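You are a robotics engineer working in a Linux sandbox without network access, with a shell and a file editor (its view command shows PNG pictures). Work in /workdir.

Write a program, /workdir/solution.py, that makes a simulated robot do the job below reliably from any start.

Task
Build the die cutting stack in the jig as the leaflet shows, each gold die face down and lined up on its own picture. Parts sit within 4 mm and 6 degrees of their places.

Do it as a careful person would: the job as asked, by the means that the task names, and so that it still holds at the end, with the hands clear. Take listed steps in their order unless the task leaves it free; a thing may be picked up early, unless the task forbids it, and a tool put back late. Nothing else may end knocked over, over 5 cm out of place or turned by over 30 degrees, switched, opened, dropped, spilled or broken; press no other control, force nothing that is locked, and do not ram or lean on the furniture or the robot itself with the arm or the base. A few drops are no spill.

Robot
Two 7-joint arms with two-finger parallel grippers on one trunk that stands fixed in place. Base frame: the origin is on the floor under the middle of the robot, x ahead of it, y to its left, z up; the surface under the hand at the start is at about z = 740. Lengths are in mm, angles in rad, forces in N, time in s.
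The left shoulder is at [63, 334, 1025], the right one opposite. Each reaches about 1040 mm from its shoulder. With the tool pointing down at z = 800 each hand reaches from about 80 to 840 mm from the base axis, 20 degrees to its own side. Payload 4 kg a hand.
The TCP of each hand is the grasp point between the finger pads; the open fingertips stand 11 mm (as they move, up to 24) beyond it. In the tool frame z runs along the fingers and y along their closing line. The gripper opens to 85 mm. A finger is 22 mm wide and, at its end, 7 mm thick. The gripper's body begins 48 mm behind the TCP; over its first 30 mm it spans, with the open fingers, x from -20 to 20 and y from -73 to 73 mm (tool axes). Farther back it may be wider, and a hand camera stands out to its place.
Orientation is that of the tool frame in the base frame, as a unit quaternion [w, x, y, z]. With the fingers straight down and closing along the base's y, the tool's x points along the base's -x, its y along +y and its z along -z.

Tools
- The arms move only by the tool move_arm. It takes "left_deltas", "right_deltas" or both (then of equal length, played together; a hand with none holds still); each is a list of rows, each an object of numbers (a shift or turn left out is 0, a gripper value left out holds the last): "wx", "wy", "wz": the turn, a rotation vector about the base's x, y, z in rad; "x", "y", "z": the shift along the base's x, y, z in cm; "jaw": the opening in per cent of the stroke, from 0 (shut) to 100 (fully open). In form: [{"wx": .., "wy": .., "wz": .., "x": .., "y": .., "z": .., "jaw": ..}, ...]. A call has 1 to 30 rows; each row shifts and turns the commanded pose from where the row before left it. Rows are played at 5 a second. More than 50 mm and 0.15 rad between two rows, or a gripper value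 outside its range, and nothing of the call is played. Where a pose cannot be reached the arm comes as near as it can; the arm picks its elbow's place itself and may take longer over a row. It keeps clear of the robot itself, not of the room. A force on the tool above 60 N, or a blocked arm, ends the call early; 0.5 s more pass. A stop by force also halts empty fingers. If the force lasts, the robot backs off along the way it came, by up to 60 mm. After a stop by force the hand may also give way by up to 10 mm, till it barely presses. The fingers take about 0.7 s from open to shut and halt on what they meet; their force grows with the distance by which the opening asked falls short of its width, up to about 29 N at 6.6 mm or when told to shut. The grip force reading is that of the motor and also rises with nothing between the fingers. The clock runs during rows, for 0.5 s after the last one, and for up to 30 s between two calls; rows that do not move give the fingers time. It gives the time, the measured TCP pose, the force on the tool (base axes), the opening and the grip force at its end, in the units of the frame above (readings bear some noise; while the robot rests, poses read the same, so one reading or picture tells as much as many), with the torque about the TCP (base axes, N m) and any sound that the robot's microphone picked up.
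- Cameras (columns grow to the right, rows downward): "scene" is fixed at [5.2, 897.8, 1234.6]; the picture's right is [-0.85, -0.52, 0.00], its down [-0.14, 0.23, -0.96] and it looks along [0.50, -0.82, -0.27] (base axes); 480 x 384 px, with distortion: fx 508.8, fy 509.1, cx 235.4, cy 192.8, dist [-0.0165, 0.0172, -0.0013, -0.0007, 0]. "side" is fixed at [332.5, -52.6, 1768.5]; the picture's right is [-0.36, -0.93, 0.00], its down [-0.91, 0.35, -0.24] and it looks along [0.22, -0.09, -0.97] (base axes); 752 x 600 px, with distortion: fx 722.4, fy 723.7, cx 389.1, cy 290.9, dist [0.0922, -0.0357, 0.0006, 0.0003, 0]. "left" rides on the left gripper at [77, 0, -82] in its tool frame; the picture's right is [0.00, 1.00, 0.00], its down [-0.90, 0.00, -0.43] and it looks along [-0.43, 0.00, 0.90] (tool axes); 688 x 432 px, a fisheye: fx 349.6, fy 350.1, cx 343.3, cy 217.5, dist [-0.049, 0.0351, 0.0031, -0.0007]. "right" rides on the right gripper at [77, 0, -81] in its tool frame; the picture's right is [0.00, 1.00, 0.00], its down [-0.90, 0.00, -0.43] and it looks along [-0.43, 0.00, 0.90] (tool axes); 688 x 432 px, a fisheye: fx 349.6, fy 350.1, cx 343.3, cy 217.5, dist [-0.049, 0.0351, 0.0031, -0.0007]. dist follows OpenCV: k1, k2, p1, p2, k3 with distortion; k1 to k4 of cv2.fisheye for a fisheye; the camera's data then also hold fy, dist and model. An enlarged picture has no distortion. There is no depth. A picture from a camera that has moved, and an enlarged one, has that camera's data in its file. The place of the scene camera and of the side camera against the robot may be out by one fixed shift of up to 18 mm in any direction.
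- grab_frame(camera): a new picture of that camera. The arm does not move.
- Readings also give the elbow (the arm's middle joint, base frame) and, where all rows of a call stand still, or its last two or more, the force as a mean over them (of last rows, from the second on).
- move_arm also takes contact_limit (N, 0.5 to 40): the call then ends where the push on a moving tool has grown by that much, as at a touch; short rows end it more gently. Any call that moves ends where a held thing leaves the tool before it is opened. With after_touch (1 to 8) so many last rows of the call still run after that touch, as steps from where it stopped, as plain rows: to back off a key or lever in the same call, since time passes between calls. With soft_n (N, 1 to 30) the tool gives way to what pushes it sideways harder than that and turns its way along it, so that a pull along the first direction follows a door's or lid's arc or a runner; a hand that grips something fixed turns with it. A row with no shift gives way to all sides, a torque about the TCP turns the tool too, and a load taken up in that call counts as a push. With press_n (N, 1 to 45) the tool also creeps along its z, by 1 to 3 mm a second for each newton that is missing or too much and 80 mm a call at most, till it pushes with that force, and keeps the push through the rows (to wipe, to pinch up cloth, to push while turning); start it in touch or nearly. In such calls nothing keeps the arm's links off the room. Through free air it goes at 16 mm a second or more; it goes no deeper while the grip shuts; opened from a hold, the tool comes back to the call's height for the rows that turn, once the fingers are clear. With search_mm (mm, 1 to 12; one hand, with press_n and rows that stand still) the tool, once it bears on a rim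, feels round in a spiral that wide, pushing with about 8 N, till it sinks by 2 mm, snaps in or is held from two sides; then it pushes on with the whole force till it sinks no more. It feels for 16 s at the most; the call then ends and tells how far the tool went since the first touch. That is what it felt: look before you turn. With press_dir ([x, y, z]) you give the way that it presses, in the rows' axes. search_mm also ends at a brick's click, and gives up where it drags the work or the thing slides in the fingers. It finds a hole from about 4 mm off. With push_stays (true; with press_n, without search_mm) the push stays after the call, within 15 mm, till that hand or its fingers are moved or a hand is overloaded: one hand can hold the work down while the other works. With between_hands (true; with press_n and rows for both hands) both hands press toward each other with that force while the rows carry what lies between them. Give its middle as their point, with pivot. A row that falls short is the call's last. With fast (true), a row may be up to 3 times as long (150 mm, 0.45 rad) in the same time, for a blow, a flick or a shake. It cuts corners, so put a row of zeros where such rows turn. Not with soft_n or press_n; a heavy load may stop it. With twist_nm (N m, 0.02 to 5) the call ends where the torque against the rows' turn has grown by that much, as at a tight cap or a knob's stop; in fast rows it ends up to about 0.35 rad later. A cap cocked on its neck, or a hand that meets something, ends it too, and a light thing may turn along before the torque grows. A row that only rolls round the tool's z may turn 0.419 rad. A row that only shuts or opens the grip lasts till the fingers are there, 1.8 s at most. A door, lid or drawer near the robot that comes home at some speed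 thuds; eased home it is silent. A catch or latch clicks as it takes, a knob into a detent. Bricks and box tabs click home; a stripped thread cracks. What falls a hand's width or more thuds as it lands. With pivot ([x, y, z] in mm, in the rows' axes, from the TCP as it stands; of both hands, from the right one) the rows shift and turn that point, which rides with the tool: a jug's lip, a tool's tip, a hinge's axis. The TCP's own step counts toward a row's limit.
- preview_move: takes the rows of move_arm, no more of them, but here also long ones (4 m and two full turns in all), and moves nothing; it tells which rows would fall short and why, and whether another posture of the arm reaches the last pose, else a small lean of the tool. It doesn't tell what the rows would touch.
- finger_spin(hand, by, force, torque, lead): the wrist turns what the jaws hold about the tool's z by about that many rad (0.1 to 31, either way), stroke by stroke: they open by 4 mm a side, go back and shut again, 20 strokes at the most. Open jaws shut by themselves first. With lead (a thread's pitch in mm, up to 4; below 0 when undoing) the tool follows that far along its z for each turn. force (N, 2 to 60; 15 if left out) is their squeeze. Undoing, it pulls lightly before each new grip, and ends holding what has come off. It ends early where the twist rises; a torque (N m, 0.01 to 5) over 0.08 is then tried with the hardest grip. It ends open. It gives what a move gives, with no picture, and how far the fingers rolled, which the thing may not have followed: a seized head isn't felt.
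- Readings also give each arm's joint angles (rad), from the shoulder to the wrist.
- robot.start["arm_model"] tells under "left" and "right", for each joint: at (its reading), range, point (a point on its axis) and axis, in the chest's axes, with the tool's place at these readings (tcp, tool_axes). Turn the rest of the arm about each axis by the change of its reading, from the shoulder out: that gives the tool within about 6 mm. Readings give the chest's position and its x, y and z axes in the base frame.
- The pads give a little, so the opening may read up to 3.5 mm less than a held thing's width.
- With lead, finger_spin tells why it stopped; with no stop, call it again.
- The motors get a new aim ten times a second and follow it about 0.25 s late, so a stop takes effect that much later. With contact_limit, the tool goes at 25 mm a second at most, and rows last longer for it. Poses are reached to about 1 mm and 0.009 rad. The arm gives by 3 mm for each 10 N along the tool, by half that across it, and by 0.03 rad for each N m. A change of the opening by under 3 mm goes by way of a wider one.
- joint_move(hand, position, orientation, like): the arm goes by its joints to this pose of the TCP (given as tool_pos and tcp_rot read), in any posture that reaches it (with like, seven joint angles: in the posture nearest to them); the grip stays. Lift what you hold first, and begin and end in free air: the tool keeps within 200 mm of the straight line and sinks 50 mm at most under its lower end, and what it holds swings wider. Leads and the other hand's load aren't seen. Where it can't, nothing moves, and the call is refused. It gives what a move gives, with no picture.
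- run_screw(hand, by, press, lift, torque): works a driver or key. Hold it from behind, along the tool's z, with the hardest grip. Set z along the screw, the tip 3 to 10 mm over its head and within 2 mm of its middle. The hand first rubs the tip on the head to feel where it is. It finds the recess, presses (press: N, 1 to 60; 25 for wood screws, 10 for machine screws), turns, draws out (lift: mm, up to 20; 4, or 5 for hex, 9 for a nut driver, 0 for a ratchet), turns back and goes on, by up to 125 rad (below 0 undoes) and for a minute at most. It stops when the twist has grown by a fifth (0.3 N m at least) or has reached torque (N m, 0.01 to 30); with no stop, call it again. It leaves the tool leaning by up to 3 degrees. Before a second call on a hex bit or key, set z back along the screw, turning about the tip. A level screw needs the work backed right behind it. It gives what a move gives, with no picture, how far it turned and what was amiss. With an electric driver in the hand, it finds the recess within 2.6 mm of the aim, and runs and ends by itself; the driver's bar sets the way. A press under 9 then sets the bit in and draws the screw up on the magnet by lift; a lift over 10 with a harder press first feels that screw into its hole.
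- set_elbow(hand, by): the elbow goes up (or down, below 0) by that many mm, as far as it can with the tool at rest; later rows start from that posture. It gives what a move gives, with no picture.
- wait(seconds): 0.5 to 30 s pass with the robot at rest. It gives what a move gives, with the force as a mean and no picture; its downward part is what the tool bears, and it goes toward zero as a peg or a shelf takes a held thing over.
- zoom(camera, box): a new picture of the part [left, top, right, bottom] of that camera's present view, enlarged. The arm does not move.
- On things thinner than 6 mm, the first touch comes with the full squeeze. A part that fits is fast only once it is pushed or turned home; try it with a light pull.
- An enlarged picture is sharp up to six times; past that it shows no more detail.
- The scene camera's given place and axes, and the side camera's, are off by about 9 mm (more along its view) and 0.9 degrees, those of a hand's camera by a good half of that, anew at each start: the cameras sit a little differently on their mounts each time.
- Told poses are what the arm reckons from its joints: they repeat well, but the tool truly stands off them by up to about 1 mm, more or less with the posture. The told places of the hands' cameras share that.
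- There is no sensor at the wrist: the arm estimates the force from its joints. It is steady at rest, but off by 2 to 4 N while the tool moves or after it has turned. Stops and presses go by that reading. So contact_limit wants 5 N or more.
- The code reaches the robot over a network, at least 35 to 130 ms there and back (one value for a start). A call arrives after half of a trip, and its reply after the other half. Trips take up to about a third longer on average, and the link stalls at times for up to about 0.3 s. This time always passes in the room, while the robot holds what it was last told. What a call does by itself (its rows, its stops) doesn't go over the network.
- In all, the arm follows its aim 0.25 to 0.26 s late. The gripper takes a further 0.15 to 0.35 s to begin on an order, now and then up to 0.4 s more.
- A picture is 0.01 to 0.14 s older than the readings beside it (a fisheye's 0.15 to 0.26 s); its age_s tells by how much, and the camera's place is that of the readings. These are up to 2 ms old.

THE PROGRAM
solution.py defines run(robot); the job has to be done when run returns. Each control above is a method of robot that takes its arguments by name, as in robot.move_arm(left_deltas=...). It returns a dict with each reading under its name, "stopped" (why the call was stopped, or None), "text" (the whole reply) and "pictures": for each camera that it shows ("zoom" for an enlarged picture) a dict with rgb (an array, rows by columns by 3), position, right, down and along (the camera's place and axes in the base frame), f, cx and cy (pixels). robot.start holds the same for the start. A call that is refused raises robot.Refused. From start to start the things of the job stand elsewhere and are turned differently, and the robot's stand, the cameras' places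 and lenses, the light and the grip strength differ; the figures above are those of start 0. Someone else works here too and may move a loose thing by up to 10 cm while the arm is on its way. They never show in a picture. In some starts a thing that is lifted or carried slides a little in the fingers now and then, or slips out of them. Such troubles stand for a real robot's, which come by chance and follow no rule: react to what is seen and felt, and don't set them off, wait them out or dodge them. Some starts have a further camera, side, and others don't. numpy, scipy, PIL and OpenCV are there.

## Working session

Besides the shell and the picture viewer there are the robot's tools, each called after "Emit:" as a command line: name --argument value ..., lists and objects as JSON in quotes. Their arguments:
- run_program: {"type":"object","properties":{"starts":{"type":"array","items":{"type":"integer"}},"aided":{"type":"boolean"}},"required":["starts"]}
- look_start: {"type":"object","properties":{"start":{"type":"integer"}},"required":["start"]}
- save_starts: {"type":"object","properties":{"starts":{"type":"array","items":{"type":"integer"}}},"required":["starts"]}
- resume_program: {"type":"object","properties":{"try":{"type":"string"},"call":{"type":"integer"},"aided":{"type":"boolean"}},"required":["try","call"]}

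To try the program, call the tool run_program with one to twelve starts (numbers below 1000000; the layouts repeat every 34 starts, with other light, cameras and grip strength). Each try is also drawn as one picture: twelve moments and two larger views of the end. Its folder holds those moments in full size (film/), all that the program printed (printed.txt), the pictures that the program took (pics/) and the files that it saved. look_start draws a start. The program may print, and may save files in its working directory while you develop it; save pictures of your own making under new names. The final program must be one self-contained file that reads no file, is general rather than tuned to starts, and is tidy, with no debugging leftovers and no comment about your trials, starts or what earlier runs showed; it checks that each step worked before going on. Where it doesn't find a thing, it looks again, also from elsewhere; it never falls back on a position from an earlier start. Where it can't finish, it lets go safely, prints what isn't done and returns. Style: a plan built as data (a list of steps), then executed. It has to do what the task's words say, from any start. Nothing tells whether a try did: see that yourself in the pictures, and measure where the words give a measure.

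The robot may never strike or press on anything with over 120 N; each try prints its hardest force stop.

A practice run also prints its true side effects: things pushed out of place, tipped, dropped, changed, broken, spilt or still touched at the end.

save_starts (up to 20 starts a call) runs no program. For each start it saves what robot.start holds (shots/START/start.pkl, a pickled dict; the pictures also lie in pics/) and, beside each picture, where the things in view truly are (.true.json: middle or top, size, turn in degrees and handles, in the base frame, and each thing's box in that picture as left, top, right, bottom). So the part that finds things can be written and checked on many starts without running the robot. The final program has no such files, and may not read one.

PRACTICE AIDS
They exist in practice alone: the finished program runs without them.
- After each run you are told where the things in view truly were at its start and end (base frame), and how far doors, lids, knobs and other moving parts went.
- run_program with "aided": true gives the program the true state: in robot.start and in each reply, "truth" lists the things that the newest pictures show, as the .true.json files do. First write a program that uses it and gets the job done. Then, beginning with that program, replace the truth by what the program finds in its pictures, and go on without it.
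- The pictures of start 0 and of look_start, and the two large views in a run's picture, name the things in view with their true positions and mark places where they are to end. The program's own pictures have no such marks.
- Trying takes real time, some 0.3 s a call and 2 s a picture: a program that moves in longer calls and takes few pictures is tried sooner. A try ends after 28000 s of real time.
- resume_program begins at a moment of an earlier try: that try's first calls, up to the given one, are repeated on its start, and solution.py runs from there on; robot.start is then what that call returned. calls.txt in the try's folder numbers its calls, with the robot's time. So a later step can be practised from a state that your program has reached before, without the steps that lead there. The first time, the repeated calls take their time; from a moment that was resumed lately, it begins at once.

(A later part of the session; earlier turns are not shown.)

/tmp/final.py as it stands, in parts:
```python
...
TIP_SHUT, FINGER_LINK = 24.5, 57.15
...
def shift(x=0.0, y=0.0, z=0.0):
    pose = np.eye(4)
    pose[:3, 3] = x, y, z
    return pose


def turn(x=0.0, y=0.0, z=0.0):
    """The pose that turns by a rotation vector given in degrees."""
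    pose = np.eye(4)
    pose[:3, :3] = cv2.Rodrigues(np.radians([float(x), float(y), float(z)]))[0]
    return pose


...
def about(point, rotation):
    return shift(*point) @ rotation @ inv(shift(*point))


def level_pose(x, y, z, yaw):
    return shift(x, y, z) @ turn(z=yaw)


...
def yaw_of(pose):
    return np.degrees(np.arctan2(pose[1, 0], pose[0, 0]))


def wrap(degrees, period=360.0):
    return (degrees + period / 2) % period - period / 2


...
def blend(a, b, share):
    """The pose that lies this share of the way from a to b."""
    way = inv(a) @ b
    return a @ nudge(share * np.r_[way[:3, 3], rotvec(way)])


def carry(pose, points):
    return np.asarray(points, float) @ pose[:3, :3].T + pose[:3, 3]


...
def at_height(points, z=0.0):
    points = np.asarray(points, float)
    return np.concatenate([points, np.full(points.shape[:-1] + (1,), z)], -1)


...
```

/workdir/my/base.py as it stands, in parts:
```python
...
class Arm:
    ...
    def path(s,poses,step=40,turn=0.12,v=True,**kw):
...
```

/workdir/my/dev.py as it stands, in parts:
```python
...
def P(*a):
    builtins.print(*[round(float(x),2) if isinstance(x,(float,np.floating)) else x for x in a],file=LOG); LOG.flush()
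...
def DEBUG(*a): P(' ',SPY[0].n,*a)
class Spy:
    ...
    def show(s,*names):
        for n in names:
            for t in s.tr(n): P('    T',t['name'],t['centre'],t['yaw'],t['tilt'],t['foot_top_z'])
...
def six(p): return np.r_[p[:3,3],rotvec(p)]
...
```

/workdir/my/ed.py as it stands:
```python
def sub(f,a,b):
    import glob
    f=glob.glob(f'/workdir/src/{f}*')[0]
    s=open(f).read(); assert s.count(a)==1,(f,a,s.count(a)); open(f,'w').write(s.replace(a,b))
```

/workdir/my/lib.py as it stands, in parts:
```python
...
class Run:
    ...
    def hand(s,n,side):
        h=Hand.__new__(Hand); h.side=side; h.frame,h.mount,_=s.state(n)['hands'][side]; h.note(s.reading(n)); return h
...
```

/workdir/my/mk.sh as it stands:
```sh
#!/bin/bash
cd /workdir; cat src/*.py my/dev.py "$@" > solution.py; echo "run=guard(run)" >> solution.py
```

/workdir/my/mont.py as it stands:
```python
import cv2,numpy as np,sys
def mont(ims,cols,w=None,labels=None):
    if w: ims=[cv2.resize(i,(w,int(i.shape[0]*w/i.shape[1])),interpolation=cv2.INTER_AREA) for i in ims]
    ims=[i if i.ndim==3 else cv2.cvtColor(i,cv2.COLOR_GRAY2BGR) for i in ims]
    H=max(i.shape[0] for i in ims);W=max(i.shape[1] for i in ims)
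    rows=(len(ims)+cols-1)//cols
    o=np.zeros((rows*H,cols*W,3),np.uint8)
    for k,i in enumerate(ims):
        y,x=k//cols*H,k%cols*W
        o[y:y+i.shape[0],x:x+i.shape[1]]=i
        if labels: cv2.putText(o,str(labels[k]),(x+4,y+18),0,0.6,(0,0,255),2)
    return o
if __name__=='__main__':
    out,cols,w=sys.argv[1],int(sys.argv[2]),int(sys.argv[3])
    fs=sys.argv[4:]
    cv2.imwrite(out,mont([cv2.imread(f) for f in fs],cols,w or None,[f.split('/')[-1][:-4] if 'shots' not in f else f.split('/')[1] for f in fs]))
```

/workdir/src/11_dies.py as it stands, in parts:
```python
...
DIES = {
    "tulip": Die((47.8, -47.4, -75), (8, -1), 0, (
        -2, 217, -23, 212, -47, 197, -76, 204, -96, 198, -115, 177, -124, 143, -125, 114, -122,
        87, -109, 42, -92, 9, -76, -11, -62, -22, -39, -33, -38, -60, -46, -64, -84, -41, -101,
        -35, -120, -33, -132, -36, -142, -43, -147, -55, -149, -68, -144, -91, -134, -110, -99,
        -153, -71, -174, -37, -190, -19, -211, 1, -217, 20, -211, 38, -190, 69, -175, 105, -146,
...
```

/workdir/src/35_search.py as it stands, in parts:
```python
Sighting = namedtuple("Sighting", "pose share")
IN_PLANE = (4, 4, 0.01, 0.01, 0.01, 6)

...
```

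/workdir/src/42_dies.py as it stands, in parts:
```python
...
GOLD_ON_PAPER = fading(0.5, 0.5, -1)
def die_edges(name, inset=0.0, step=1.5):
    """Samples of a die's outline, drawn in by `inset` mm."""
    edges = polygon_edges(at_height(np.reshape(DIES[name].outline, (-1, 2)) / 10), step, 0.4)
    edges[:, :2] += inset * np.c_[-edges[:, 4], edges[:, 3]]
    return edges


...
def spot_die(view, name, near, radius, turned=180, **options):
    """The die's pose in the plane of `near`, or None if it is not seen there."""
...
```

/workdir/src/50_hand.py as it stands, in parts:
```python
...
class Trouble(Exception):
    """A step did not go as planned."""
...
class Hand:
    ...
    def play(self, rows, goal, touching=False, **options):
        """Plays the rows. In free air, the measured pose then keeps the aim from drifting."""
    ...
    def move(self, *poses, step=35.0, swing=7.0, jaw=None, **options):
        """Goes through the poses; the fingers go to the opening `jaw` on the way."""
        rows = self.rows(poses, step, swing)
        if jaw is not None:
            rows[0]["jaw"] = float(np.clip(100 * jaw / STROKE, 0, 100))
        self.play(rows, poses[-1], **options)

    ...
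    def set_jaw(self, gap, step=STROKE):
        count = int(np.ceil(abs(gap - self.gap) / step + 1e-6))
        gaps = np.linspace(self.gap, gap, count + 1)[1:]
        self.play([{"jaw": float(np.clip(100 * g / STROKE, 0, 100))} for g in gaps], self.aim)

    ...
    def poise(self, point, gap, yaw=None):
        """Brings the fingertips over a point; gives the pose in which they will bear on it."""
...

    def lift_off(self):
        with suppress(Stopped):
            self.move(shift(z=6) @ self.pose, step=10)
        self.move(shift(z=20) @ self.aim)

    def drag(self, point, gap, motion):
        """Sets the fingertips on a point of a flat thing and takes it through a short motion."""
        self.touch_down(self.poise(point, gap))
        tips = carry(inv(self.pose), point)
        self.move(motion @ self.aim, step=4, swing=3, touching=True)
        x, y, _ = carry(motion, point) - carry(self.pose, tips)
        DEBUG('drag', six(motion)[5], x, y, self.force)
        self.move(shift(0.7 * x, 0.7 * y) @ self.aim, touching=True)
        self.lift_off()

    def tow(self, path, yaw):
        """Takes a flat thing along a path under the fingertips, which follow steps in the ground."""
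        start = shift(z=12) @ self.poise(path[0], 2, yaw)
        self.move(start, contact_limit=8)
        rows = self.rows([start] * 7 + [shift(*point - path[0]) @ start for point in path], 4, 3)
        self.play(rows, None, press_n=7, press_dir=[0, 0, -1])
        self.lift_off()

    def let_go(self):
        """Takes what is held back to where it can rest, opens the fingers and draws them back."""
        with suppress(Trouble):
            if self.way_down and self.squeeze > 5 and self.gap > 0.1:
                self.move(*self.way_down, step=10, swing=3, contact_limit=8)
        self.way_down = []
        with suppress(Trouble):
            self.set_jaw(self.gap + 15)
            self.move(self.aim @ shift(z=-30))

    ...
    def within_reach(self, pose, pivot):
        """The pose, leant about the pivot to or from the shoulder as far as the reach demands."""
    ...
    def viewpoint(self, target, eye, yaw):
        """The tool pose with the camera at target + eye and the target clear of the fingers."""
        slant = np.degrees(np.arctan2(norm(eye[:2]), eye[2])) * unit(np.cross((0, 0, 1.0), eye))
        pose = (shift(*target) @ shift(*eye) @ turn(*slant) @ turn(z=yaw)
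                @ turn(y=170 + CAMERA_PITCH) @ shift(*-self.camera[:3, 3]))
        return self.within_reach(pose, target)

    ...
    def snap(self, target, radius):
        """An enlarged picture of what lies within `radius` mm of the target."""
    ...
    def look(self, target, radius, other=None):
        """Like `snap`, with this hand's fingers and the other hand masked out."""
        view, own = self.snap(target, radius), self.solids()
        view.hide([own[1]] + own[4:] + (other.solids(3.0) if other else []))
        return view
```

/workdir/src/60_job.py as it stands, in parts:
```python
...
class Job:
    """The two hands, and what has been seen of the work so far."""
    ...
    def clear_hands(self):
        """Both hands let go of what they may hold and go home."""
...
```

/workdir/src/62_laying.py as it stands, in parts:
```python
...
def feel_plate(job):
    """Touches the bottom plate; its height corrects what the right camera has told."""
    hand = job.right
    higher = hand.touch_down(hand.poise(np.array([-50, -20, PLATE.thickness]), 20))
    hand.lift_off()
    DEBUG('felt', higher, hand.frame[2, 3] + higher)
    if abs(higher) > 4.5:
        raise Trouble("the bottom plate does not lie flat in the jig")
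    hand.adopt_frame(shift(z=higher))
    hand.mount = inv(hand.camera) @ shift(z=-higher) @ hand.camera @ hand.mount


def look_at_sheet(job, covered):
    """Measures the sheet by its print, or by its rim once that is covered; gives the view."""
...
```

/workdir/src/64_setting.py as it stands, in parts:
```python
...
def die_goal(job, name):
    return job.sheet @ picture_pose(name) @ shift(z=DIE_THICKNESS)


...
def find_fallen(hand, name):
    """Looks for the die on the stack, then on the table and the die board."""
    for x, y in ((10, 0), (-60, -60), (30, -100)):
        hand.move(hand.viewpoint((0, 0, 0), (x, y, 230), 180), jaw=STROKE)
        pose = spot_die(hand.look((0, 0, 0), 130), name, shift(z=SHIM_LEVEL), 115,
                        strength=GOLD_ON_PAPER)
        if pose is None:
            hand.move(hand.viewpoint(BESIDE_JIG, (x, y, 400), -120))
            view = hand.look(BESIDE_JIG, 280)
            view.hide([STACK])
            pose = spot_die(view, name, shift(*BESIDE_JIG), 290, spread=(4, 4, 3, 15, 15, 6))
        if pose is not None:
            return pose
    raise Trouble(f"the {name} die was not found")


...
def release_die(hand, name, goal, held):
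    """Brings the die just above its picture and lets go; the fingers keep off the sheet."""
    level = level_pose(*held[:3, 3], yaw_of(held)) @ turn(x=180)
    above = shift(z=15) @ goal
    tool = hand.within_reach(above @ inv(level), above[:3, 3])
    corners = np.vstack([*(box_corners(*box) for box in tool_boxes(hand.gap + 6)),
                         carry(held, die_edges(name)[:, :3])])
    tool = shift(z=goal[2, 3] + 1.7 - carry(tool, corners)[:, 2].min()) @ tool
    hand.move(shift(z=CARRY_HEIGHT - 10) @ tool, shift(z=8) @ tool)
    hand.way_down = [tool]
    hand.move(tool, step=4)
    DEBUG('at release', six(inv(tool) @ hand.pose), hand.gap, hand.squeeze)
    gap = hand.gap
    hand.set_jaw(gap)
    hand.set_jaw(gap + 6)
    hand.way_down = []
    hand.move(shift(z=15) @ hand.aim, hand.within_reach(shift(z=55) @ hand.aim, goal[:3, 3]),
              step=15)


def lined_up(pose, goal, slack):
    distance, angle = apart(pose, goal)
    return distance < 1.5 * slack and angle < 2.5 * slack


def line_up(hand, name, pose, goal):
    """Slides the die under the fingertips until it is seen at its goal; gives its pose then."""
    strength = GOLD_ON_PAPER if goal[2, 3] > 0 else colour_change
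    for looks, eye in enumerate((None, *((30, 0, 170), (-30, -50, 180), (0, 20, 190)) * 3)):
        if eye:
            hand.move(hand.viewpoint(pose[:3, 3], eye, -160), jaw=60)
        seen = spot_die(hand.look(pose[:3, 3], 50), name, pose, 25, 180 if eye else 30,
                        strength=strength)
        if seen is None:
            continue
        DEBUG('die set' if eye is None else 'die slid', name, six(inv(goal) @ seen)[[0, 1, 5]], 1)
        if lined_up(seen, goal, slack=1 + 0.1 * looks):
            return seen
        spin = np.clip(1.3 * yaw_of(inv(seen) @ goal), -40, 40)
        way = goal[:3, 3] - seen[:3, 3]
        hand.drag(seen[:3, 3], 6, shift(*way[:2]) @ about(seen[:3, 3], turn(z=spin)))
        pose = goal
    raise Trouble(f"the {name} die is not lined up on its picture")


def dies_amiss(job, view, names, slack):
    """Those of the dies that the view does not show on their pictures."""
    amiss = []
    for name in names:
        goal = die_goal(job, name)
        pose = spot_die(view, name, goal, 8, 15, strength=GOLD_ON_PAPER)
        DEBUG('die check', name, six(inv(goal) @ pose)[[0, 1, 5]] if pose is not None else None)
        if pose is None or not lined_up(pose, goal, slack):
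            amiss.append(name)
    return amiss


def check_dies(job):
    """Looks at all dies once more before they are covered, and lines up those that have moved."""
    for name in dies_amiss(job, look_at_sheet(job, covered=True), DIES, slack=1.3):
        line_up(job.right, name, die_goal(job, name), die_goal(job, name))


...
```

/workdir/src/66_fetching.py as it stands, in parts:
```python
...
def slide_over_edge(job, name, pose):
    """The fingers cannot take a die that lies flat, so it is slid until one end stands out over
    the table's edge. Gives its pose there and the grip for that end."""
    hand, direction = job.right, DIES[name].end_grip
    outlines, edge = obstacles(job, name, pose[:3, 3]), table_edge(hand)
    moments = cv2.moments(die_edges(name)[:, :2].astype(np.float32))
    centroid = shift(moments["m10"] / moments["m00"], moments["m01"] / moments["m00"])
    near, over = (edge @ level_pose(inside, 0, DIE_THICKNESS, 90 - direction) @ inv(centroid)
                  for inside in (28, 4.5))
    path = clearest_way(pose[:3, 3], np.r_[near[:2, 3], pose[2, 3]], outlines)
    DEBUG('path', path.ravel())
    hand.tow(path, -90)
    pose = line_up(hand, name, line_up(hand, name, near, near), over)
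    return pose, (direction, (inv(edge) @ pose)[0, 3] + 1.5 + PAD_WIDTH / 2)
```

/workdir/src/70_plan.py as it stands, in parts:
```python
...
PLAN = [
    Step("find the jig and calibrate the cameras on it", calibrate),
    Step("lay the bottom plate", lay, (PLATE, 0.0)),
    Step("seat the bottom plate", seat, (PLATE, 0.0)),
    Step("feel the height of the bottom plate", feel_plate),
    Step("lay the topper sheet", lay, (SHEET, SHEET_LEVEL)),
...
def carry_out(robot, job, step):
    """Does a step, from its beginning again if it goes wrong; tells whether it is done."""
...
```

View /workdir/my/o.png

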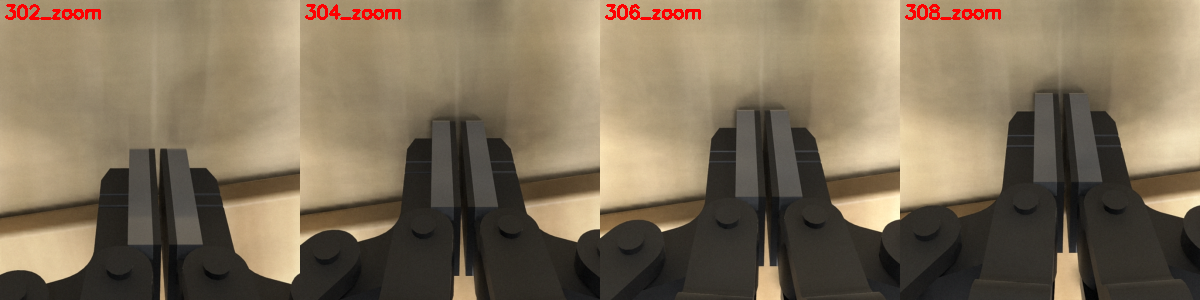

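```bash
cd /workdir && cat > my/t.py <<'EOF'
import sys; sys.path.insert(0,'my')
from ed import sub
s=open('src/50_hand.py').read(); a=s.index('    def lift_off('); b=s.index('    def drag(')
s=s[:a]+'''    def lift_off(self):
        """Rises from a thing that is left behind, till the camera sees all of it."""
        with suppress(Stopped):
            self.move(shift(z=10) @ self.pose, step=10)
        risen = shift(z=45) @ self.aim
        self.move(self.within_reach(risen, carry(risen, (0, 0, TIP_SHUT))), step=15)

'''+s[b:]
a=s.index('    def tow('); b=s.index('    def let_go(')
s=s[:a]+'''    def tow(self, start, end, yaw):
        """Takes a flat thing along under the fingertips, which follow steps in the ground."""
        over = shift(z=12) @ self.poise(start, 2, yaw)
        self.move(shift(z=35) @ over, step=15)
        self.move(over, contact_limit=8)
        rows = self.rows([over] * 8 + [shift(*end[:2] - start[:2]) @ over], 3, 3)
        self.play(rows, None, press_n=7, press_dir=[0, 0, -1])
        self.lift_off()

'''+s[b:]; open('src/50_hand.py','w').write(s)
s=open('src/64_setting.py').read(); a=s.index('def line_up('); b=s.index('def dies_amiss(')
s=s[:a]+'''def see_die(hand, name, near, **options):
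    """The pose of a die that lies near this pose, seen from where the hand is or from above."""
    for eye in (None, (30, 0, 175), (-30, -50, 185), (0, 20, 195)):
        if eye:
            hand.move(hand.viewpoint(near[:3, 3], eye - near[:3, 3] * (0, 0, 1), -160), jaw=60)
        seen = spot_die(hand.look(near[:3, 3], 55), name, near, 30, **options)
        if seen is not None:
            return seen
    raise Trouble(f"the {name} die is not where it was put")


def line_up(hand, name, pose, goal, strength=GOLD_ON_PAPER):
    """Slides the die under the fingertips until it is seen at its goal; gives its pose then."""
    for drags in range(16):
        seen = see_die(hand, name, goal if drags else pose, strength=strength)
        DEBUG('die slid' if drags else 'die set', name, six(inv(goal) @ seen)[[0, 1, 5]], 1)
        if lined_up(seen, goal, slack=min(1 + 0.1 * drags, 1.6)):
            return seen
        spin = np.clip(1.3 * yaw_of(inv(seen) @ goal), -40, 40)
        way = goal[:3, 3] - seen[:3, 3]
        hand.drag(seen[:3, 3], 6, shift(*way[:2]) @ about(seen[:3, 3], turn(z=spin)))
    raise Trouble(f"the {name} die could not be lined up")


'''+s[b:]; open('src/64_setting.py','w').write(s)
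sub('64', """    hand.move(shift(z=15) @ hand.aim, hand.within_reach(shift(z=55) @ hand.aim, goal[:3, 3]),
              step=15)
""", "    hand.lift_off()\n")
sub('64', "290, spread=(4, 4, 3, 15, 15, 6))", "290, spread=LEANING)")
sub('35', "IN_PLANE = (4, 4, 0.01, 0.01, 0.01, 6)", "IN_PLANE, LEANING = (4, 4, 0.01, 0.01, 0.01, 6), (4, 4, 3, 15, 15, 6)")
sub('64', """    for name in dies_amiss(job, look_at_sheet(job, covered=True), DIES, slack=1.3):
        line_up(job.right, name, die_goal(job, name), die_goal(job, name))
""", """    for name in dies_amiss(job, look_at_sheet(job, covered=True), DIES, slack=1.3):
        line_up(job.right, name, die_goal(job, name), die_goal(job, name))
""")
sub('66', """    hand.tow(path, -90)
    pose = line_up(hand, name, line_up(hand, name, near, near), over)
""", """    for start, end in zip(path, path[1:]):
        for stop in np.linspace(start, end, int(np.ceil(norm(end - start) / 55)) + 1)[1:]:
            hand.tow(pose[:3, 3], stop, -90)
            pose = see_die(hand, name, shift(*stop), spread=LEANING)
            DEBUG('towed', stop, six(pose))
    pose = line_up(hand, name, near, near, colour_change)
    pose = line_up(hand, name, pose, over, colour_change)
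""")
EOF
python3 my/t.py; cat > my/e14.py <<'EOF'
# practice only: stage a drop of each die somewhere on its way
_release=release_die; DONE=set(); RNG=[None]
def release_die(hand,name,goal,held):
    if name not in DONE:
        DONE.add(name)
        if RNG[0] is None: RNG[0]=np.random.default_rng(int(abs(hand.frame[0,3])*1000))
        f=RNG[0].uniform(0.05,0.8)
        level = level_pose(*held[:3, 3], yaw_of(held)) @ turn(x=180); above = shift(z=28) @ goal
        tool = hand.within_reach(above @ inv(level), above[:3, 3])
        hand.move(blend(hand.aim,tool,f)); P('DROP',name,f,(hand.pose@held)[:3,3])
        hand.set_jaw(hand.gap+6); hand.snap((hand.pose@held)[:3,3]-[0,0,60],100); SPY[0].show(name.split()[-1])
        raise Trouble('staged drop')
    _release(hand,name,goal,held)
def print(*a): P('PRINT',*a)
def run(robot):
    job=Job(robot)
    for step in PLAN[:15]: P('RESULT',step.words,carry_out(robot,job,step))
    job.clear_hands()
EOF
my/mk.sh my/e14.py
```

```text
(no output)
```

Emit:
run_program --starts '[120,121,122,123]' --aided true

```text
start 120: the program ran to its end; ended at 3569 s after 1925 calls; force stops 0; side effects: ds bluebird on the floor; picture: runs/041_start120/film.png
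truly, at the start (base frame, mm): green cutting plate middle [484.0, 96.0, 827.0], turned -113.0 degrees; garden topper sheet middle [465.0, 50.0, 826.0], turned -113.0 degrees; wild rose die middle [467.0, -536.0, 776.0], turned -45.0 degrees; butterfly die middle [565.0, -346.0, 776.0], turned -120.0 degrees; tulip die middle [443.0, -468.0, 776.0], turned -45.0 degrees; heart die middle [537.0, -508.0, 776.0], turned -97.0 degrees; teacup die middle [418.0, -400.0, 776.0], turned -35.0 degrees; bow die middle [515.0, -441.0, 776.0], turned -85.0 degrees; bluebird die middle [615.0, -482.0, 776.0], turned -50.0 degrees; oak leaf die middle [490.0, -374.0, 776.0], turned -65.0 degrees; gift tag die middle [591.0, -413.0, 776.0], turned -80.0 degrees; milky shim middle [504.0, 142.0, 827.0], turned -113.0 degrees; green cutting plate middle [524.0, 188.0, 827.0], turned -113.0 degrees; plate rack middle [493.0, 117.0, 759.0], turned -113.0 degrees; die board middle [517.0, -440.0, 758.0], turned -70.0 degrees
truly, at the end (base frame, mm): green cutting plate middle [584.0, -160.0, 792.0], turned -90.0 degrees; garden topper sheet middle [582.0, -160.0, 793.0], turned -90.0 degrees; wild rose die middle [157.0, -80.0, 46.0], turned -11.0 degrees; butterfly die middle [599.0, -247.0, 748.0], turned 120.0 degrees; tulip die middle [474.0, -285.0, 740.0], turned 89.0 degrees; heart die middle [466.0, -392.0, 750.0], turned -167.0 degrees; teacup die middle [526.0, -272.0, 740.0], turned 100.0 degrees; bow die middle [452.0, -443.0, 750.0], turned -132.0 degrees; bluebird die middle [467.0, -424.0, 0.0], turned -1.0 degrees; oak leaf die middle [424.0, -416.0, 763.0], turned -78.0 degrees; gift tag die middle [492.0, -422.0, 750.0], turned -91.0 degrees; milky shim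 middle [504.0, 143.0, 827.0], turned -113.0 degrees; green cutting plate middle [524.0, 189.0, 827.0], turned -113.0 degrees; die board middle [431.0, -476.0, 758.0], turned -91.0 degrees

start 121: the program ran to its end; ended at 2962 s after 1645 calls; force stops 0; side effects: none; picture: runs/041_start121/film.png
truly, at the start (base frame, mm): green cutting plate middle [675.0, 155.0, 827.0], turned -98.0 degrees; garden topper sheet middle [667.0, 105.0, 826.0], turned -98.0 degrees; wild rose die middle [572.0, -469.0, 776.0], turned -88.0 degrees; butterfly die middle [774.0, -398.0, 776.0], turned -163.0 degrees; tulip die middle [601.0, -403.0, 776.0], turned -88.0 degrees; heart die middle [642.0, -497.0, 776.0], turned -140.0 degrees; teacup die middle [630.0, -337.0, 776.0], turned -78.0 degrees; bow die middle [672.0, -433.0, 776.0], turned -128.0 degrees; bluebird die middle [716.0, -532.0, 776.0], turned -93.0 degrees; oak leaf die middle [700.0, -367.0, 776.0], turned -108.0 degrees; gift tag die middle [746.0, -466.0, 776.0], turned -123.0 degrees; milky shim middle [682.0, 204.0, 827.0], turned -98.0 degrees; green cutting plate middle [689.0, 254.0, 827.0], turned -98.0 degrees; plate rack middle [678.0, 177.0, 759.0], turned -98.0 degrees; die board middle [673.0, -434.0, 758.0], turned -113.0 degrees
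truly, at the end (base frame, mm): green cutting plate middle [683.0, -109.0, 792.0], turned -90.0 degrees; garden topper sheet middle [684.0, -110.0, 793.0], turned -90.0 degrees; wild rose die middle [512.0, -58.0, 740.0], turned -72.0 degrees; butterfly die middle [731.0, -108.0, 794.0], turned -110.0 degrees; tulip die middle [663.0, -336.0, 750.0], turned -97.0 degrees; heart die middle [460.0, -150.0, 740.0], turned 84.0 degrees; teacup die middle [684.0, -110.0, 794.0], turned -90.0 degrees; bow die middle [537.0, -412.0, 740.0], turned -102.0 degrees; bluebird die middle [727.0, -499.0, 750.0], turned -76.0 degrees; oak leaf die middle [687.0, -309.0, 753.0], turned 177.0 degrees; gift tag die middle [749.0, -322.0, 740.0], turned 132.0 degrees; milky shim middle [682.0, 205.0, 827.0], turned -98.0 degrees; green cutting plate middle [689.0, 254.0, 827.0], turned -98.0 degrees; die board middle [673.0, -434.0, 758.0], turned -113.0 degrees

start 122: the program ran to its end; ended at 3266 s after 1795 calls; force stops 0; side effects: ds heart on the floor; picture: runs/041_start122/film.png
truly, at the start (base frame, mm): green cutting plate middle [698.0, 213.0, 827.0], turned -90.0 degrees; garden topper sheet middle [698.0, 163.0, 826.0], turned -90.0 degrees; wild rose die middle [531.0, -435.0, 776.0], turned -54.0 degrees; butterfly die middle [657.0, -263.0, 776.0], turned -129.0 degrees; tulip die middle [517.0, -364.0, 776.0], turned -54.0 degrees; heart die middle [604.0, -418.0, 776.0], turned -106.0 degrees; teacup die middle [504.0, -294.0, 776.0], turned -44.0 degrees; bow die middle [593.0, -349.0, 776.0], turned -94.0 degrees; bluebird die middle [686.0, -405.0, 776.0], turned -59.0 degrees; oak leaf die middle [579.0, -279.0, 776.0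], turned -74.0 degrees; gift tag die middle [673.0, -334.0, 776.0], turned -89.0 degrees; milky shim middle [698.0, 263.0, 827.0], turned -90.0 degrees; green cutting plate middle [698.0, 313.0, 827.0], turned -90.0 degrees; die board middle [595.0, -349.0, 758.0], turned -79.0 degrees; plate rack middle [698.0, 235.0, 759.0], turned -90.0 degrees
truly, at the end (base frame, mm): green cutting plate middle [634.0, -59.0, 792.0], turned -90.0 degrees; garden topper sheet middle [634.0, -59.0, 793.0], turned -90.0 degrees; wild rose die middle [650.0, 70.0, 742.0], turned -83.0 degrees; butterfly die middle [681.0, -57.0, 794.0], turned -110.0 degrees; tulip die middle [467.0, -348.0, 747.0], turned -79.0 degrees; heart die middle [315.0, -113.0, 0.0], turned -51.0 degrees; teacup die middle [633.0, -60.0, 794.0], turned -87.0 degrees; bow die middle [622.0, -292.0, 750.0], turned -55.0 degrees; bluebird die middle [585.0, -12.0, 794.0], turned -91.0 degrees; oak leaf die middle [406.0, -100.0, 740.0], turned -80.0 degrees; gift tag die middle [588.0, -105.0, 794.0], turned -64.0 degrees; milky shim middle [698.0, 263.0, 827.0], turned -90.0 degrees; green cutting plate middle [698.0, 313.0, 827.0], turned -90.0 degrees; die board middle [595.0, -350.0, 758.0], turned -79.0 degrees; ink cube middle [548.0, -660.0, 750.0], turned -100.0 degrees

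start 123: the program ran to its end; ended at 4823 s after 2604 calls; force stops 0; side effects: ds wild rose on the floor; ds tulip on the floor; ds heart on the floor; picture: runs/041_start123/film.png
truly, at the start (base frame, mm): green cutting plate middle [661.0, 120.0, 827.0], turned -108.0 degrees; garden topper sheet middle [645.0, 73.0, 826.0], turned -108.0 degrees; wild rose die middle [530.0, -551.0, 776.0], turned -55.0 degrees; butterfly die middle [659.0, -381.0, 776.0], turned -130.0 degrees; tulip die middle [517.0, -480.0, 776.0], turned -55.0 degrees; heart die middle [604.0, -535.0, 776.0], turned -107.0 degrees; teacup die middle [505.0, -409.0, 776.0], turned -45.0 degrees; bow die middle [593.0, -465.0, 776.0], turned -95.0 degrees; bluebird die middle [685.0, -523.0, 776.0], turned -60.0 degrees; oak leaf die middle [580.0, -395.0, 776.0], turned -75.0 degrees; gift tag die middle [673.0, -452.0, 776.0], turned -90.0 degrees; milky shim middle [677.0, 168.0, 827.0], turned -108.0 degrees; green cutting plate middle [693.0, 215.0, 827.0], turned -108.0 degrees; die board middle [595.0, -466.0, 758.0], turned -80.0 degrees; plate rack middle [668.0, 141.0, 759.0], turned -108.0 degrees; ink cube middle [548.0, -760.0, 750.0], turned -100.0 degrees
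truly, at the end (base frame, mm): green cutting plate middle [633.0, -159.0, 792.0], turned -90.0 degrees; garden topper sheet middle [634.0, -161.0, 793.0], turned -90.0 degrees; wild rose die middle [358.0, -541.0, 0.0], turned 136.0 degrees; butterfly die middle [680.0, -158.0, 794.0], turned -109.0 degrees; tulip die middle [411.0, -248.0, 0.0], turned 50.0 degrees; heart die middle [260.0, -947.0, 0.0], turned -111.0 degrees; teacup die middle [633.0, -161.0, 794.0], turned -89.0 degrees; bow die middle [461.0, -215.0, 740.0], turned -87.0 degrees; bluebird die middle [586.0, -113.0, 794.0], turned -90.0 degrees; oak leaf die middle [414.0, -160.0, 740.0], turned 40.0 degrees; gift tag die middle [588.0, -207.0, 794.0], turned -64.0 degrees; milky shim middle [677.0, 168.0, 827.0], turned -108.0 degrees; green cutting plate middle [693.0, 216.0, 827.0], turned -108.0 degrees; die board middle [451.0, -522.0, 758.0], turned -51.0 degrees
```

```bash
cd /workdir; cat > my/drops.sh <<'EOF'
for d in runs/$1_*; do echo "== $d"; grep -E "DROP|  T |RESULT set|PRINT|Trace|Error" $d/log.txt | grep -v staged | sed -E 's/PRINT Trying to [^:]*: the [a-z ]* die/  !/; s/PRINT Trying to [^:]*:/  !/; s/RESULT set.*picture/  =>/; s/ +T [a-z ]* die/ T/; s/\.0//g; s/ +/ /g' | cut -c1-70 | tr '\n' ' ' | sed 's/DROP/\n/g'; echo; done
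EOF
bash my/drops.sh 041
```

```text
== runs/041_start120

 tulip 0.6 [ -26.41 -150.42 32.45]  T [528, -266, 740] 87 180 [740, 741]  ! is not where it was put  ! is not where it was put  ! is not where it was put  ! is not where it was put  => False 
 butterfly 0.57 [ 19.47 -77.55 31.94]  T [601, -251, 748] 108 168 [743, 754]  ! was not found  ! was not found  ! was not found  ! was not found  => False 
 wild rose 0.13 [ -91.85 -3209 32.13]  T [488, -483, 750] -57 0 [750, 751]  ! is not where it was put  ! stopped in row 7 (right hand): the force on the tool changed by as   !  !  => False 
 bow 06 [ 20.16 -225.77 32.34]  T [601, -373, 764] -82 43 [749, 780]  ! was not found  ! was not found  ! was not found  ! was not found  => False 
 teacup 0.55 [-34.56 -94.54 32. ]  T [530, -291, 740] 106 180 [740, 741]  ! was not found  ! was not found  ! was not found  ! was not found  => False 
 heart 0.28 [ 33.72 -197.64 32.39]  T [631, -352, 751] -145 2 [750, 752]  ! is not where it was put  ! was not found  ! was not found  ! was not found  => False 
 gift tag 0.31 [ 38.3 -153.92 32.16]  T [620, -317, 750] -71 0 [750, 751]  ! was not found  ! was not found  ! was not found  ! was not found  => False  ! was not found  ! was not found  ! was not found  ! was not found  ! was not found  => False 
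 bluebird 0.14 [ 753 -222.64 334]  T [662, -384, 750] -28 0 [750, 751]  ! is not where it was put  ! is not where it was put  ! is not where it was put  ! stopped in row 2 (right hand): the held thing left the tool; the co  => False 
== runs/041_start121

 tulip 0.26 [ -49.13 -227.83 32.48]  T [641, -337, 777] -85 0 [777, 778]  ! was not found  ! was not found  ! was not found  ! was not found  => False 
 butterfly 0.46 [ 70.73 -152.76 32.37]  T [752, -265, 740] -136 0 [740, 741]  => True 
 wild rose 0.59 [ -179 -118.55 31.68]  T [663, -254, 740] -100 0 [740, 741]  ! stopped in row 7 (right hand): the held thing left the tool; the co  ! was not found  ! was not found  ! was not found  => False 
 bow 0.12 [ -9.98 -290.66 32.79]  T [669, -395, 750] -95 0 [750, 751]  ! is not where it was put  ! is not where it was put  ! is not where it was put  ! is not where it was put  => False 
 teacup 0.26 [ -381 -166.74 32.32]  T [644, -276, 740] -85 0 [740, 741]  => True 
 heart 0.54 [ -19.72 -151.72 32.47]  T [666, -262, 740] -119 0 [740, 741]  !  ! stopped in row 5 (right hand): the held thing left the tool; the co  ! the table's edge was not found  ! the table's edge was not found  => False 
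 gift tag 0.27 [ 33.79 -271.75 32.86]  T [749, -322, 740] 132 0 [740, 741]  ! the table's edge was not found  ! is no longer where it was  ! is no longer where it was  ! the table's edge was not found  => False 
 oak leaf 0.2 [ 2.79 -204.55 32.78]  T [687, -309, 753] 177 90 [733, 773]  T die stack leaflet [939, -97, 873] -89 0 [740, 1005]  ! was not found  ! was not found  ! was not found  ! was not found  => False 
 bluebird 05 [ 28.48 -395.34 32.63]  T [727, -499, 750] -76 0 [750, 751]  ! the table's edge was not found  ! the table's edge was not found  ! the table's edge was not found  ! the table's edge was not found  => False 
== runs/041_start122

 tulip 06 [-107. -2902 32.71]  T [513, -344, 750] -83 0 [750, 751]  ! stopped in row 1 (right hand): the force on the tool changed by as   ! stopped in row 2 (right hand): the force on the tool changed by as   ! is not where it was put  ! is not where it was put  => False 
 butterfly 0.66 [ 38.57 -69.35 32.29]  T [672, -129, 794] -117 0 [794, 794]  => True 
 wild rose 0.65 [ -5.91 -101.35 32.19]  T [643, -169, 745] 178 15 [739, 752]  ! stopped in row 22 (right hand): the held thing left the tool; the c  ! was not found  ! was not found  ! was not found  => False 
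 bow 0.23 [ -31.67 -235.15 32.79]  T [622, -292, 750] -55 180 [750, 751]  ! was not found  ! was not found  ! was not found  ! was not found  => False 
 teacup 0.49 [ -66.6 -119.42 32. ]  T [567, -180, 740] -67 0 [740, 741]  => True 
 heart 0.63 [ -12.69 -103.6 32.78]  T [621, -174, 744] -82 15 [736, 752]  ! is not where it was put  !  ! stopped in row 2 (right hand): the held thing left the tool; the co  ! stopped in row 2 (right hand): the held thing left the tool; the co  => False 
 gift tag 0.67 [ -18.33 -122.32 31.82]  T [620, -195, 740] -96 0 [740, 741]  ! the table's edge was not found  => True 
 oak leaf 0.2 [ -50.47 -179.22 32.74]  T [583, -229, 740] -74 0 [740, 741]  T die stack leaflet [892, -33, 873] -91 0 [740, 1005]  !  !  !  !  => False 
 bluebird 0.18 [ 33.71 -274.47 32.94]  T [667, -332, 776] -57 0 [776, 777]  => True 
== runs/041_start123

 tulip 0.26 [ -72.84 -247.81 32.15]  T [551, -396, 750] -16 0 [750, 751]  ! is not where it was put  ! is not where it was put  ! is not where it was put  ! stopped in row 6 (right hand): the force on the tool changed by as   => False 
 butterfly 0.66 [ 401 -72.24 32.75]  T [643, -285, 743] 129 6 [740, 746]  => True 
 wild rose 05 [ -94.41 -364.68 32.85]  T [554, -536, 750] -154 180 [750, 751]  ! is not where it was put  ! was not found  ! was not found  ! is not where it was put  => False 
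 bow 0.39 [ -23.2 -204.65 33.17]  T [608, -364, 750] -78 0 [750, 751]  ! is not where it was put  ! is not where it was put  ! is not where it was put  ! is not where it was put  => False 
 teacup 0.15 [-105.34 -208.39 33.23]  T [525, -366, 749] -53 20 [740, 758]  ! is not where it was put  ! stopped in row 6 (right hand): the force on the tool changed by as   => True 
 heart 0.28 [ -20.5 -2551 32.22]  T [611, -417, 750] -106 0 [750, 751]  ! is not where it was put  ! stopped in row 1 (right hand): the held thing left the tool; the co  ! stopped in row 8 (right hand): the force on the tool changed by as   ! stopped in row 6 (right hand): the force on the tool changed by as   => False 
 gift tag 0.74 [ -23.55 -108.65 32.57]  T [613, -268, 744] -79 11 [740, 748]  ! could not be lined up  => True 
 oak leaf 0.67 [-107.93 -10.81 32.34]  T [443, -197, 740] 21 180 [740, 741]  T die stack leaflet [898, -235, 873] -91 0 [740, 1005]  ! is not where it was put  ! is not where it was put  ! is not where it was put  ! is not where it was put  => False 
 bluebird 0.29 [ 22.98 -243.67 33.33]  T [675, -396, 750] 29 0 [750, 751]  ! stopped in row 3 (right hand): the force on the tool changed by as   ! stopped in row 3 (right hand): the force on the tool changed by as   ! is not where it was put  => True 
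```

```bash
cd /workdir
f(){ sed -n "/DROP $2/,/RESULT/p" runs/041_start$1/log.txt | grep -v -E "spot|STEP|  T |DROP|staged" | sed -E 's/PRINT Trying to [^:]*:/!/; s/ +/ /g' | cut -c1-130 | head -$3; echo; }; f 123 tulip 9; f 122 tulip 4; f 121 bow 8; f 121 "wild rose" 40 | grep -v drag | tail -9; f 121 heart 60 | grep -v -E "drag|slid|towed"; f 122 "oak leaf" 30 | grep -v -E "drag|slid|towed"
```

```text
 145 edge [-234.85 -96.54 -50. 0. 0. 0.05] 1.0
 145 path [ -82.26 -236.59 -42.73 -94.26 -224.59 -42.73 -205.98 -39.9 -42.73 -205.98 -39.9 -42.73]
 STOP 150 move_arm stopped in row 3 (right hand): the held thing left the tool; the commanded pose is now the measured one
 152 towed [ -94.26 -224.59 -42.73] [ -84.23 -234.74 -38.96 -1.12 -0.53 -16.14]
! the tulip die is not where it was put
 202 edge [-234.96 -93.08 -50. 0. 0. 0.02] 1.0
 202 path [ -86.16 -212.81 -41.43 9.84 -152.81 -41.43 -206.06 -99.91 -41.43 -206.06 -39.91 -41.43]
 STOP 207 move_arm stopped in row 3 (right hand): the held thing left the tool; the commanded pose is now the measured one
 209 towed [ -54.16 -192.81 -41.43] [ -56.65 -196.03 -39.72 -18.91 -1.7 2.23]

 136 edge [-235.2 -96.54 -50. 0. 0. 0.09] 1.0
 136 path [-120.63 -285.26 -41.97 -132.63 -273.26 -41.97 -206.37 -309.87 -41.97 -206.37 -39.87 -41.97]
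 STOP 139 move_arm stopped in row 1 (right hand): the force on the tool changed by as much as was asked; the commanded pose now li
! stopped in row 1 (right hand): the force on the tool changed by as much as was asked; the commanded pose now lies on the row's l

 680 edge [-235.22 -97.69 -50. -0. 0. -0.07] 1.0
 680 path [ -13.99 -285.4 -38.84 -73.99 -333.4 -38.84 -205.62 -280.02 -38.84 -205.62 -40.02 -38.84]
 STOP 685 move_arm stopped in row 4 (right hand): the held thing left the tool; the commanded pose is now the measured one
 687 towed [ -43.99 -309.4 -38.84] [ -35.33 -303.2 -37.23 0.25 0.42 -96. ]
 STOP 692 move_arm stopped in row 4 (right hand): the held thing left the tool; the commanded pose is now the measured one
 694 towed [ -73.99 -333.4 -38.84] [ -65.99 -328.9 -37.42 0.15 0.45 -96.19]
 STOP 699 move_arm stopped in row 4 (right hand): the held thing left the tool; the commanded pose is now the measured one
 701 towed [-117.87 -315.61 -38.84] [-107.75 -318.62 -37.23 0.17 0.45 -98.07]

 547 die grip 28.9 28.3 15.4
 549 die held [-0.35 -1.87 1.01 0.12 -0.55 -0.63] 28.3
 STOP 550 move_arm stopped in row 7 (right hand): the held thing left the tool; the commanded pose is now the measured one
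! stopped in row 7 (right hand): the held thing left the tool; the commanded pose is now the measured one
! the wild rose die was not found
! the wild rose die was not found
! the wild rose die was not found
RESULT set the wild rose die on its picture False

 1028 edge [-235.25 -96.54 -50. 0. 0. 0.01] 1.0
 1028 path [ -16.76 -152.32 -47.02 -148.76 -116.32 -47.02 -203.43 -40.03 -47.02 -203.43 -40.03 -47.02]
 STOP 1033 move_arm stopped in row 4 (right hand): the held thing left the tool; the commanded pose is now the measured one
 STOP 1040 move_arm stopped in row 4 (right hand): the held thing left the tool; the commanded pose is now the measured one
 STOP 1047 move_arm stopped in row 3 (right hand): the held thing left the tool; the commanded pose is now the measured one
 STOP 1054 move_arm stopped in row 4 (right hand): the held thing left the tool; the commanded pose is now the measured one
 STOP 1062 move_arm stopped in row 3 (right hand): the held thing left the tool; the commanded pose is now the measured one
 1065 die set heart [-12.46 -8.99 150.92] 1
 1130 die set heart [ -0.03 -23.86 1.75] 1
 1153 die grip 41.14 32.8 0.0
! the fingers did not close on the heart die
 1177 edge [-235.13 -94.23 -50. -0. 0. -0.05] 0.8
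 1177 path [-220.4 -39.92 -46.26 -196.4 -39.92 -46.26 -203.24 -40.07 -46.26 -203.24 -40.07 -46.26]
 STOP 1182 move_arm stopped in row 4 (right hand): the held thing left the tool; the commanded pose is now the measured one
 STOP 1189 move_arm stopped in row 3 (right hand): the held thing left the tool; the commanded pose is now the measured one
 1192 die set heart [-0.18 -2.49 -3.67] 1
 1201 die set heart [ -0.09 -22.55 0.3 ] 1
 STOP 1223 move_arm stopped in row 5 (right hand): the held thing left the tool; the commanded pose is now the measured one
! stopped in row 5 (right hand): the held thing left the tool; the commanded pose is now the measured one
 1247 edge [-235.16 -88.46 -50. -0. 0. -0.06] 0.79
 1249 edge [-235.14 -87.31 -50. -0. 0. -0.1 ] 0.79
! the table's edge was not found
 1273 edge [-235.22 -88.46 -50. -0. 0. -0.06] 0.79
 1275 edge [-234.66 -73.46 -50. -0. 0. -0.15] 0.79
! the table's edge was not found
RESULT set the heart die on its picture False

 1453 edge [-235.02 -91.92 -50. 0. 0. 0.1 ] 1.0
 1453 path [ -51.13 -169.91 -47.08 -51.13 -157.91 -47.08 -209.45 -84.92 -47.08 -209.45 -39.92 -47.08]
 STOP 1458 move_arm stopped in row 3 (right hand): the held thing left the tool; the commanded pose is now the measured one
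 STOP 1465 move_arm stopped in row 3 (right hand): the held thing left the tool; the commanded pose is now the measured one
 STOP 1472 move_arm stopped in row 4 (right hand): the held thing left the tool; the commanded pose is now the measured one
 STOP 1479 move_arm stopped in row 3 (right hand): the held thing left the tool; the commanded pose is now the measured one
 STOP 1486 move_arm stopped in row 3 (right hand): the held thing left the tool; the commanded pose is now the measured one
 STOP 1493 move_arm stopped in row 3 (right hand): the held thing left the tool; the commanded pose is now the measured one
 1496 die set oak leaf [ 4.62 1.31 12.71] 1
 1505 die set oak leaf [ 1.34 23.48 -0.98] 1
 1528 die grip 25.09 16.8 0.0
! the fingers did not close on the oak leaf die
 1552 edge [-235.11 -88.46 -50. 0. 0. 0.08] 0.87
 1552 path [-228.03 -41.97 -46.24 -204.03 -41.97 -46.24 -209.52 -39.92 -46.24 -209.52 -39.92 -46.24]
 STOP 1557 move_arm stopped in row 3 (right hand): the held thing left the tool; the commanded pose is now the measured one
 STOP 1564 move_arm stopped in row 3 (right hand): the held thing left the tool; the commanded pose is now the measured one
```

```bash
cd /workdir
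cat > my/t.py <<'EOF'
from lib import *
from scipy.ndimage import minimum_filter
ims=[]
for name in ('wild rose','heart','oak leaf','bow','bluebird','gift tag','teacup'):
    o=np.reshape(DIES[name].outline,(-1,2))/10; M=cv2.moments(o.astype(np.float32)); c=np.array([M['m10'],M['m01']])/M['m00']
    pts=die_edges(name,step=.15)[:,:3]; U=np.arange(-4,24,.25); W=np.zeros((360,len(U)))
    for d in range(360):
        x,y,_=carry(inv(shift(*c)@turn(z=d-90)),pts).T
        for j,u in enumerate(U):
            s=y[(-x>=u)&(-x<=u+22)]; W[d,j]=np.ptp(s) if len(s) else 0
    def roll(d,u,mu):
        j=int((u+4)*4); d0=d; w0=W[d%360,j]
        for _ in range(200):
            best=min((W[(d+a)%360,min(len(U)-1,max(0,j+b))]+mu*np.hypot(a*.27,b*.25)*2,a,b) for a in (-2,-1,0,1,2) for b in (-2,-1,0,1,2))
            if best[0]>=W[d%360,j]-1e-9: break
            d+=best[1]; j=min(len(U)-1,max(0,j+best[2]))
        return w0-W[d%360,j]
    def sc(d): return np.mean([min(roll(d+k,u,mu),6) for k in (-4,0,4) for u in (4,5.5,7) for mu in (.02,.12)])
    S=np.array([sc(d) for d in range(0,360,3)]); loc=[i for i in np.argsort(S) if S[i]<=minimum_filter(S,9,mode='wrap')[i]][:4]
    print(name,'now',round(sc(DIES[name].end_grip),1),[(int(wrap(3*i)),round(float(S[i]),1)) for i in loc])
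    if len(ims)<12:
      for i in loc:
        e=carry(inv(shift(*c)@turn(z=3*i-90)),at_height(o)); im=np.full((170,170,3),255,np.uint8)
        cv2.polylines(im,[np.round(e[:,:2]*[3,-3]+85).astype(np.int32)],True,(0,0,0)); cv2.line(im,(68,0),(68,170),(0,0,255)); cv2.putText(im,str(int(wrap(3*i))),(2,12),0,.4,(255,0,0)); ims.append(im)
cv2.imwrite('my/o.png',np.vstack([np.hstack(ims[:6]),np.hstack(ims[6:12])]))
EOF
python3 my/t.py
```

```text
wild rose now 3.1 [(66, 0.7), (12, 1.1), (-39, 3.1), (111, 3.3)]
heart now 5.3 [(114, 3.3), (-60, 3.8), (60, 3.8), (-111, 4.0)]
oak leaf now 4.7 [(0, 2.8), (24, 4.0), (177, 4.4), (-108, 5.0)]
bow now 3.0 [(-54, 2.5), (54, 2.5), (-102, 3.0), (-99, 3.0)]
bluebird now 4.0 [(-42, 2.6), (0, 3.3), (60, 5.8), (99, 6.0)]
gift tag now 0.2 [(0, 0.2), (-180, 0.5), (54, 6.0), (57, 6.0)]
teacup now 3.0 [(-87, 1.4), (87, 1.8), (-180, 3.0), (24, 3.1)]
```

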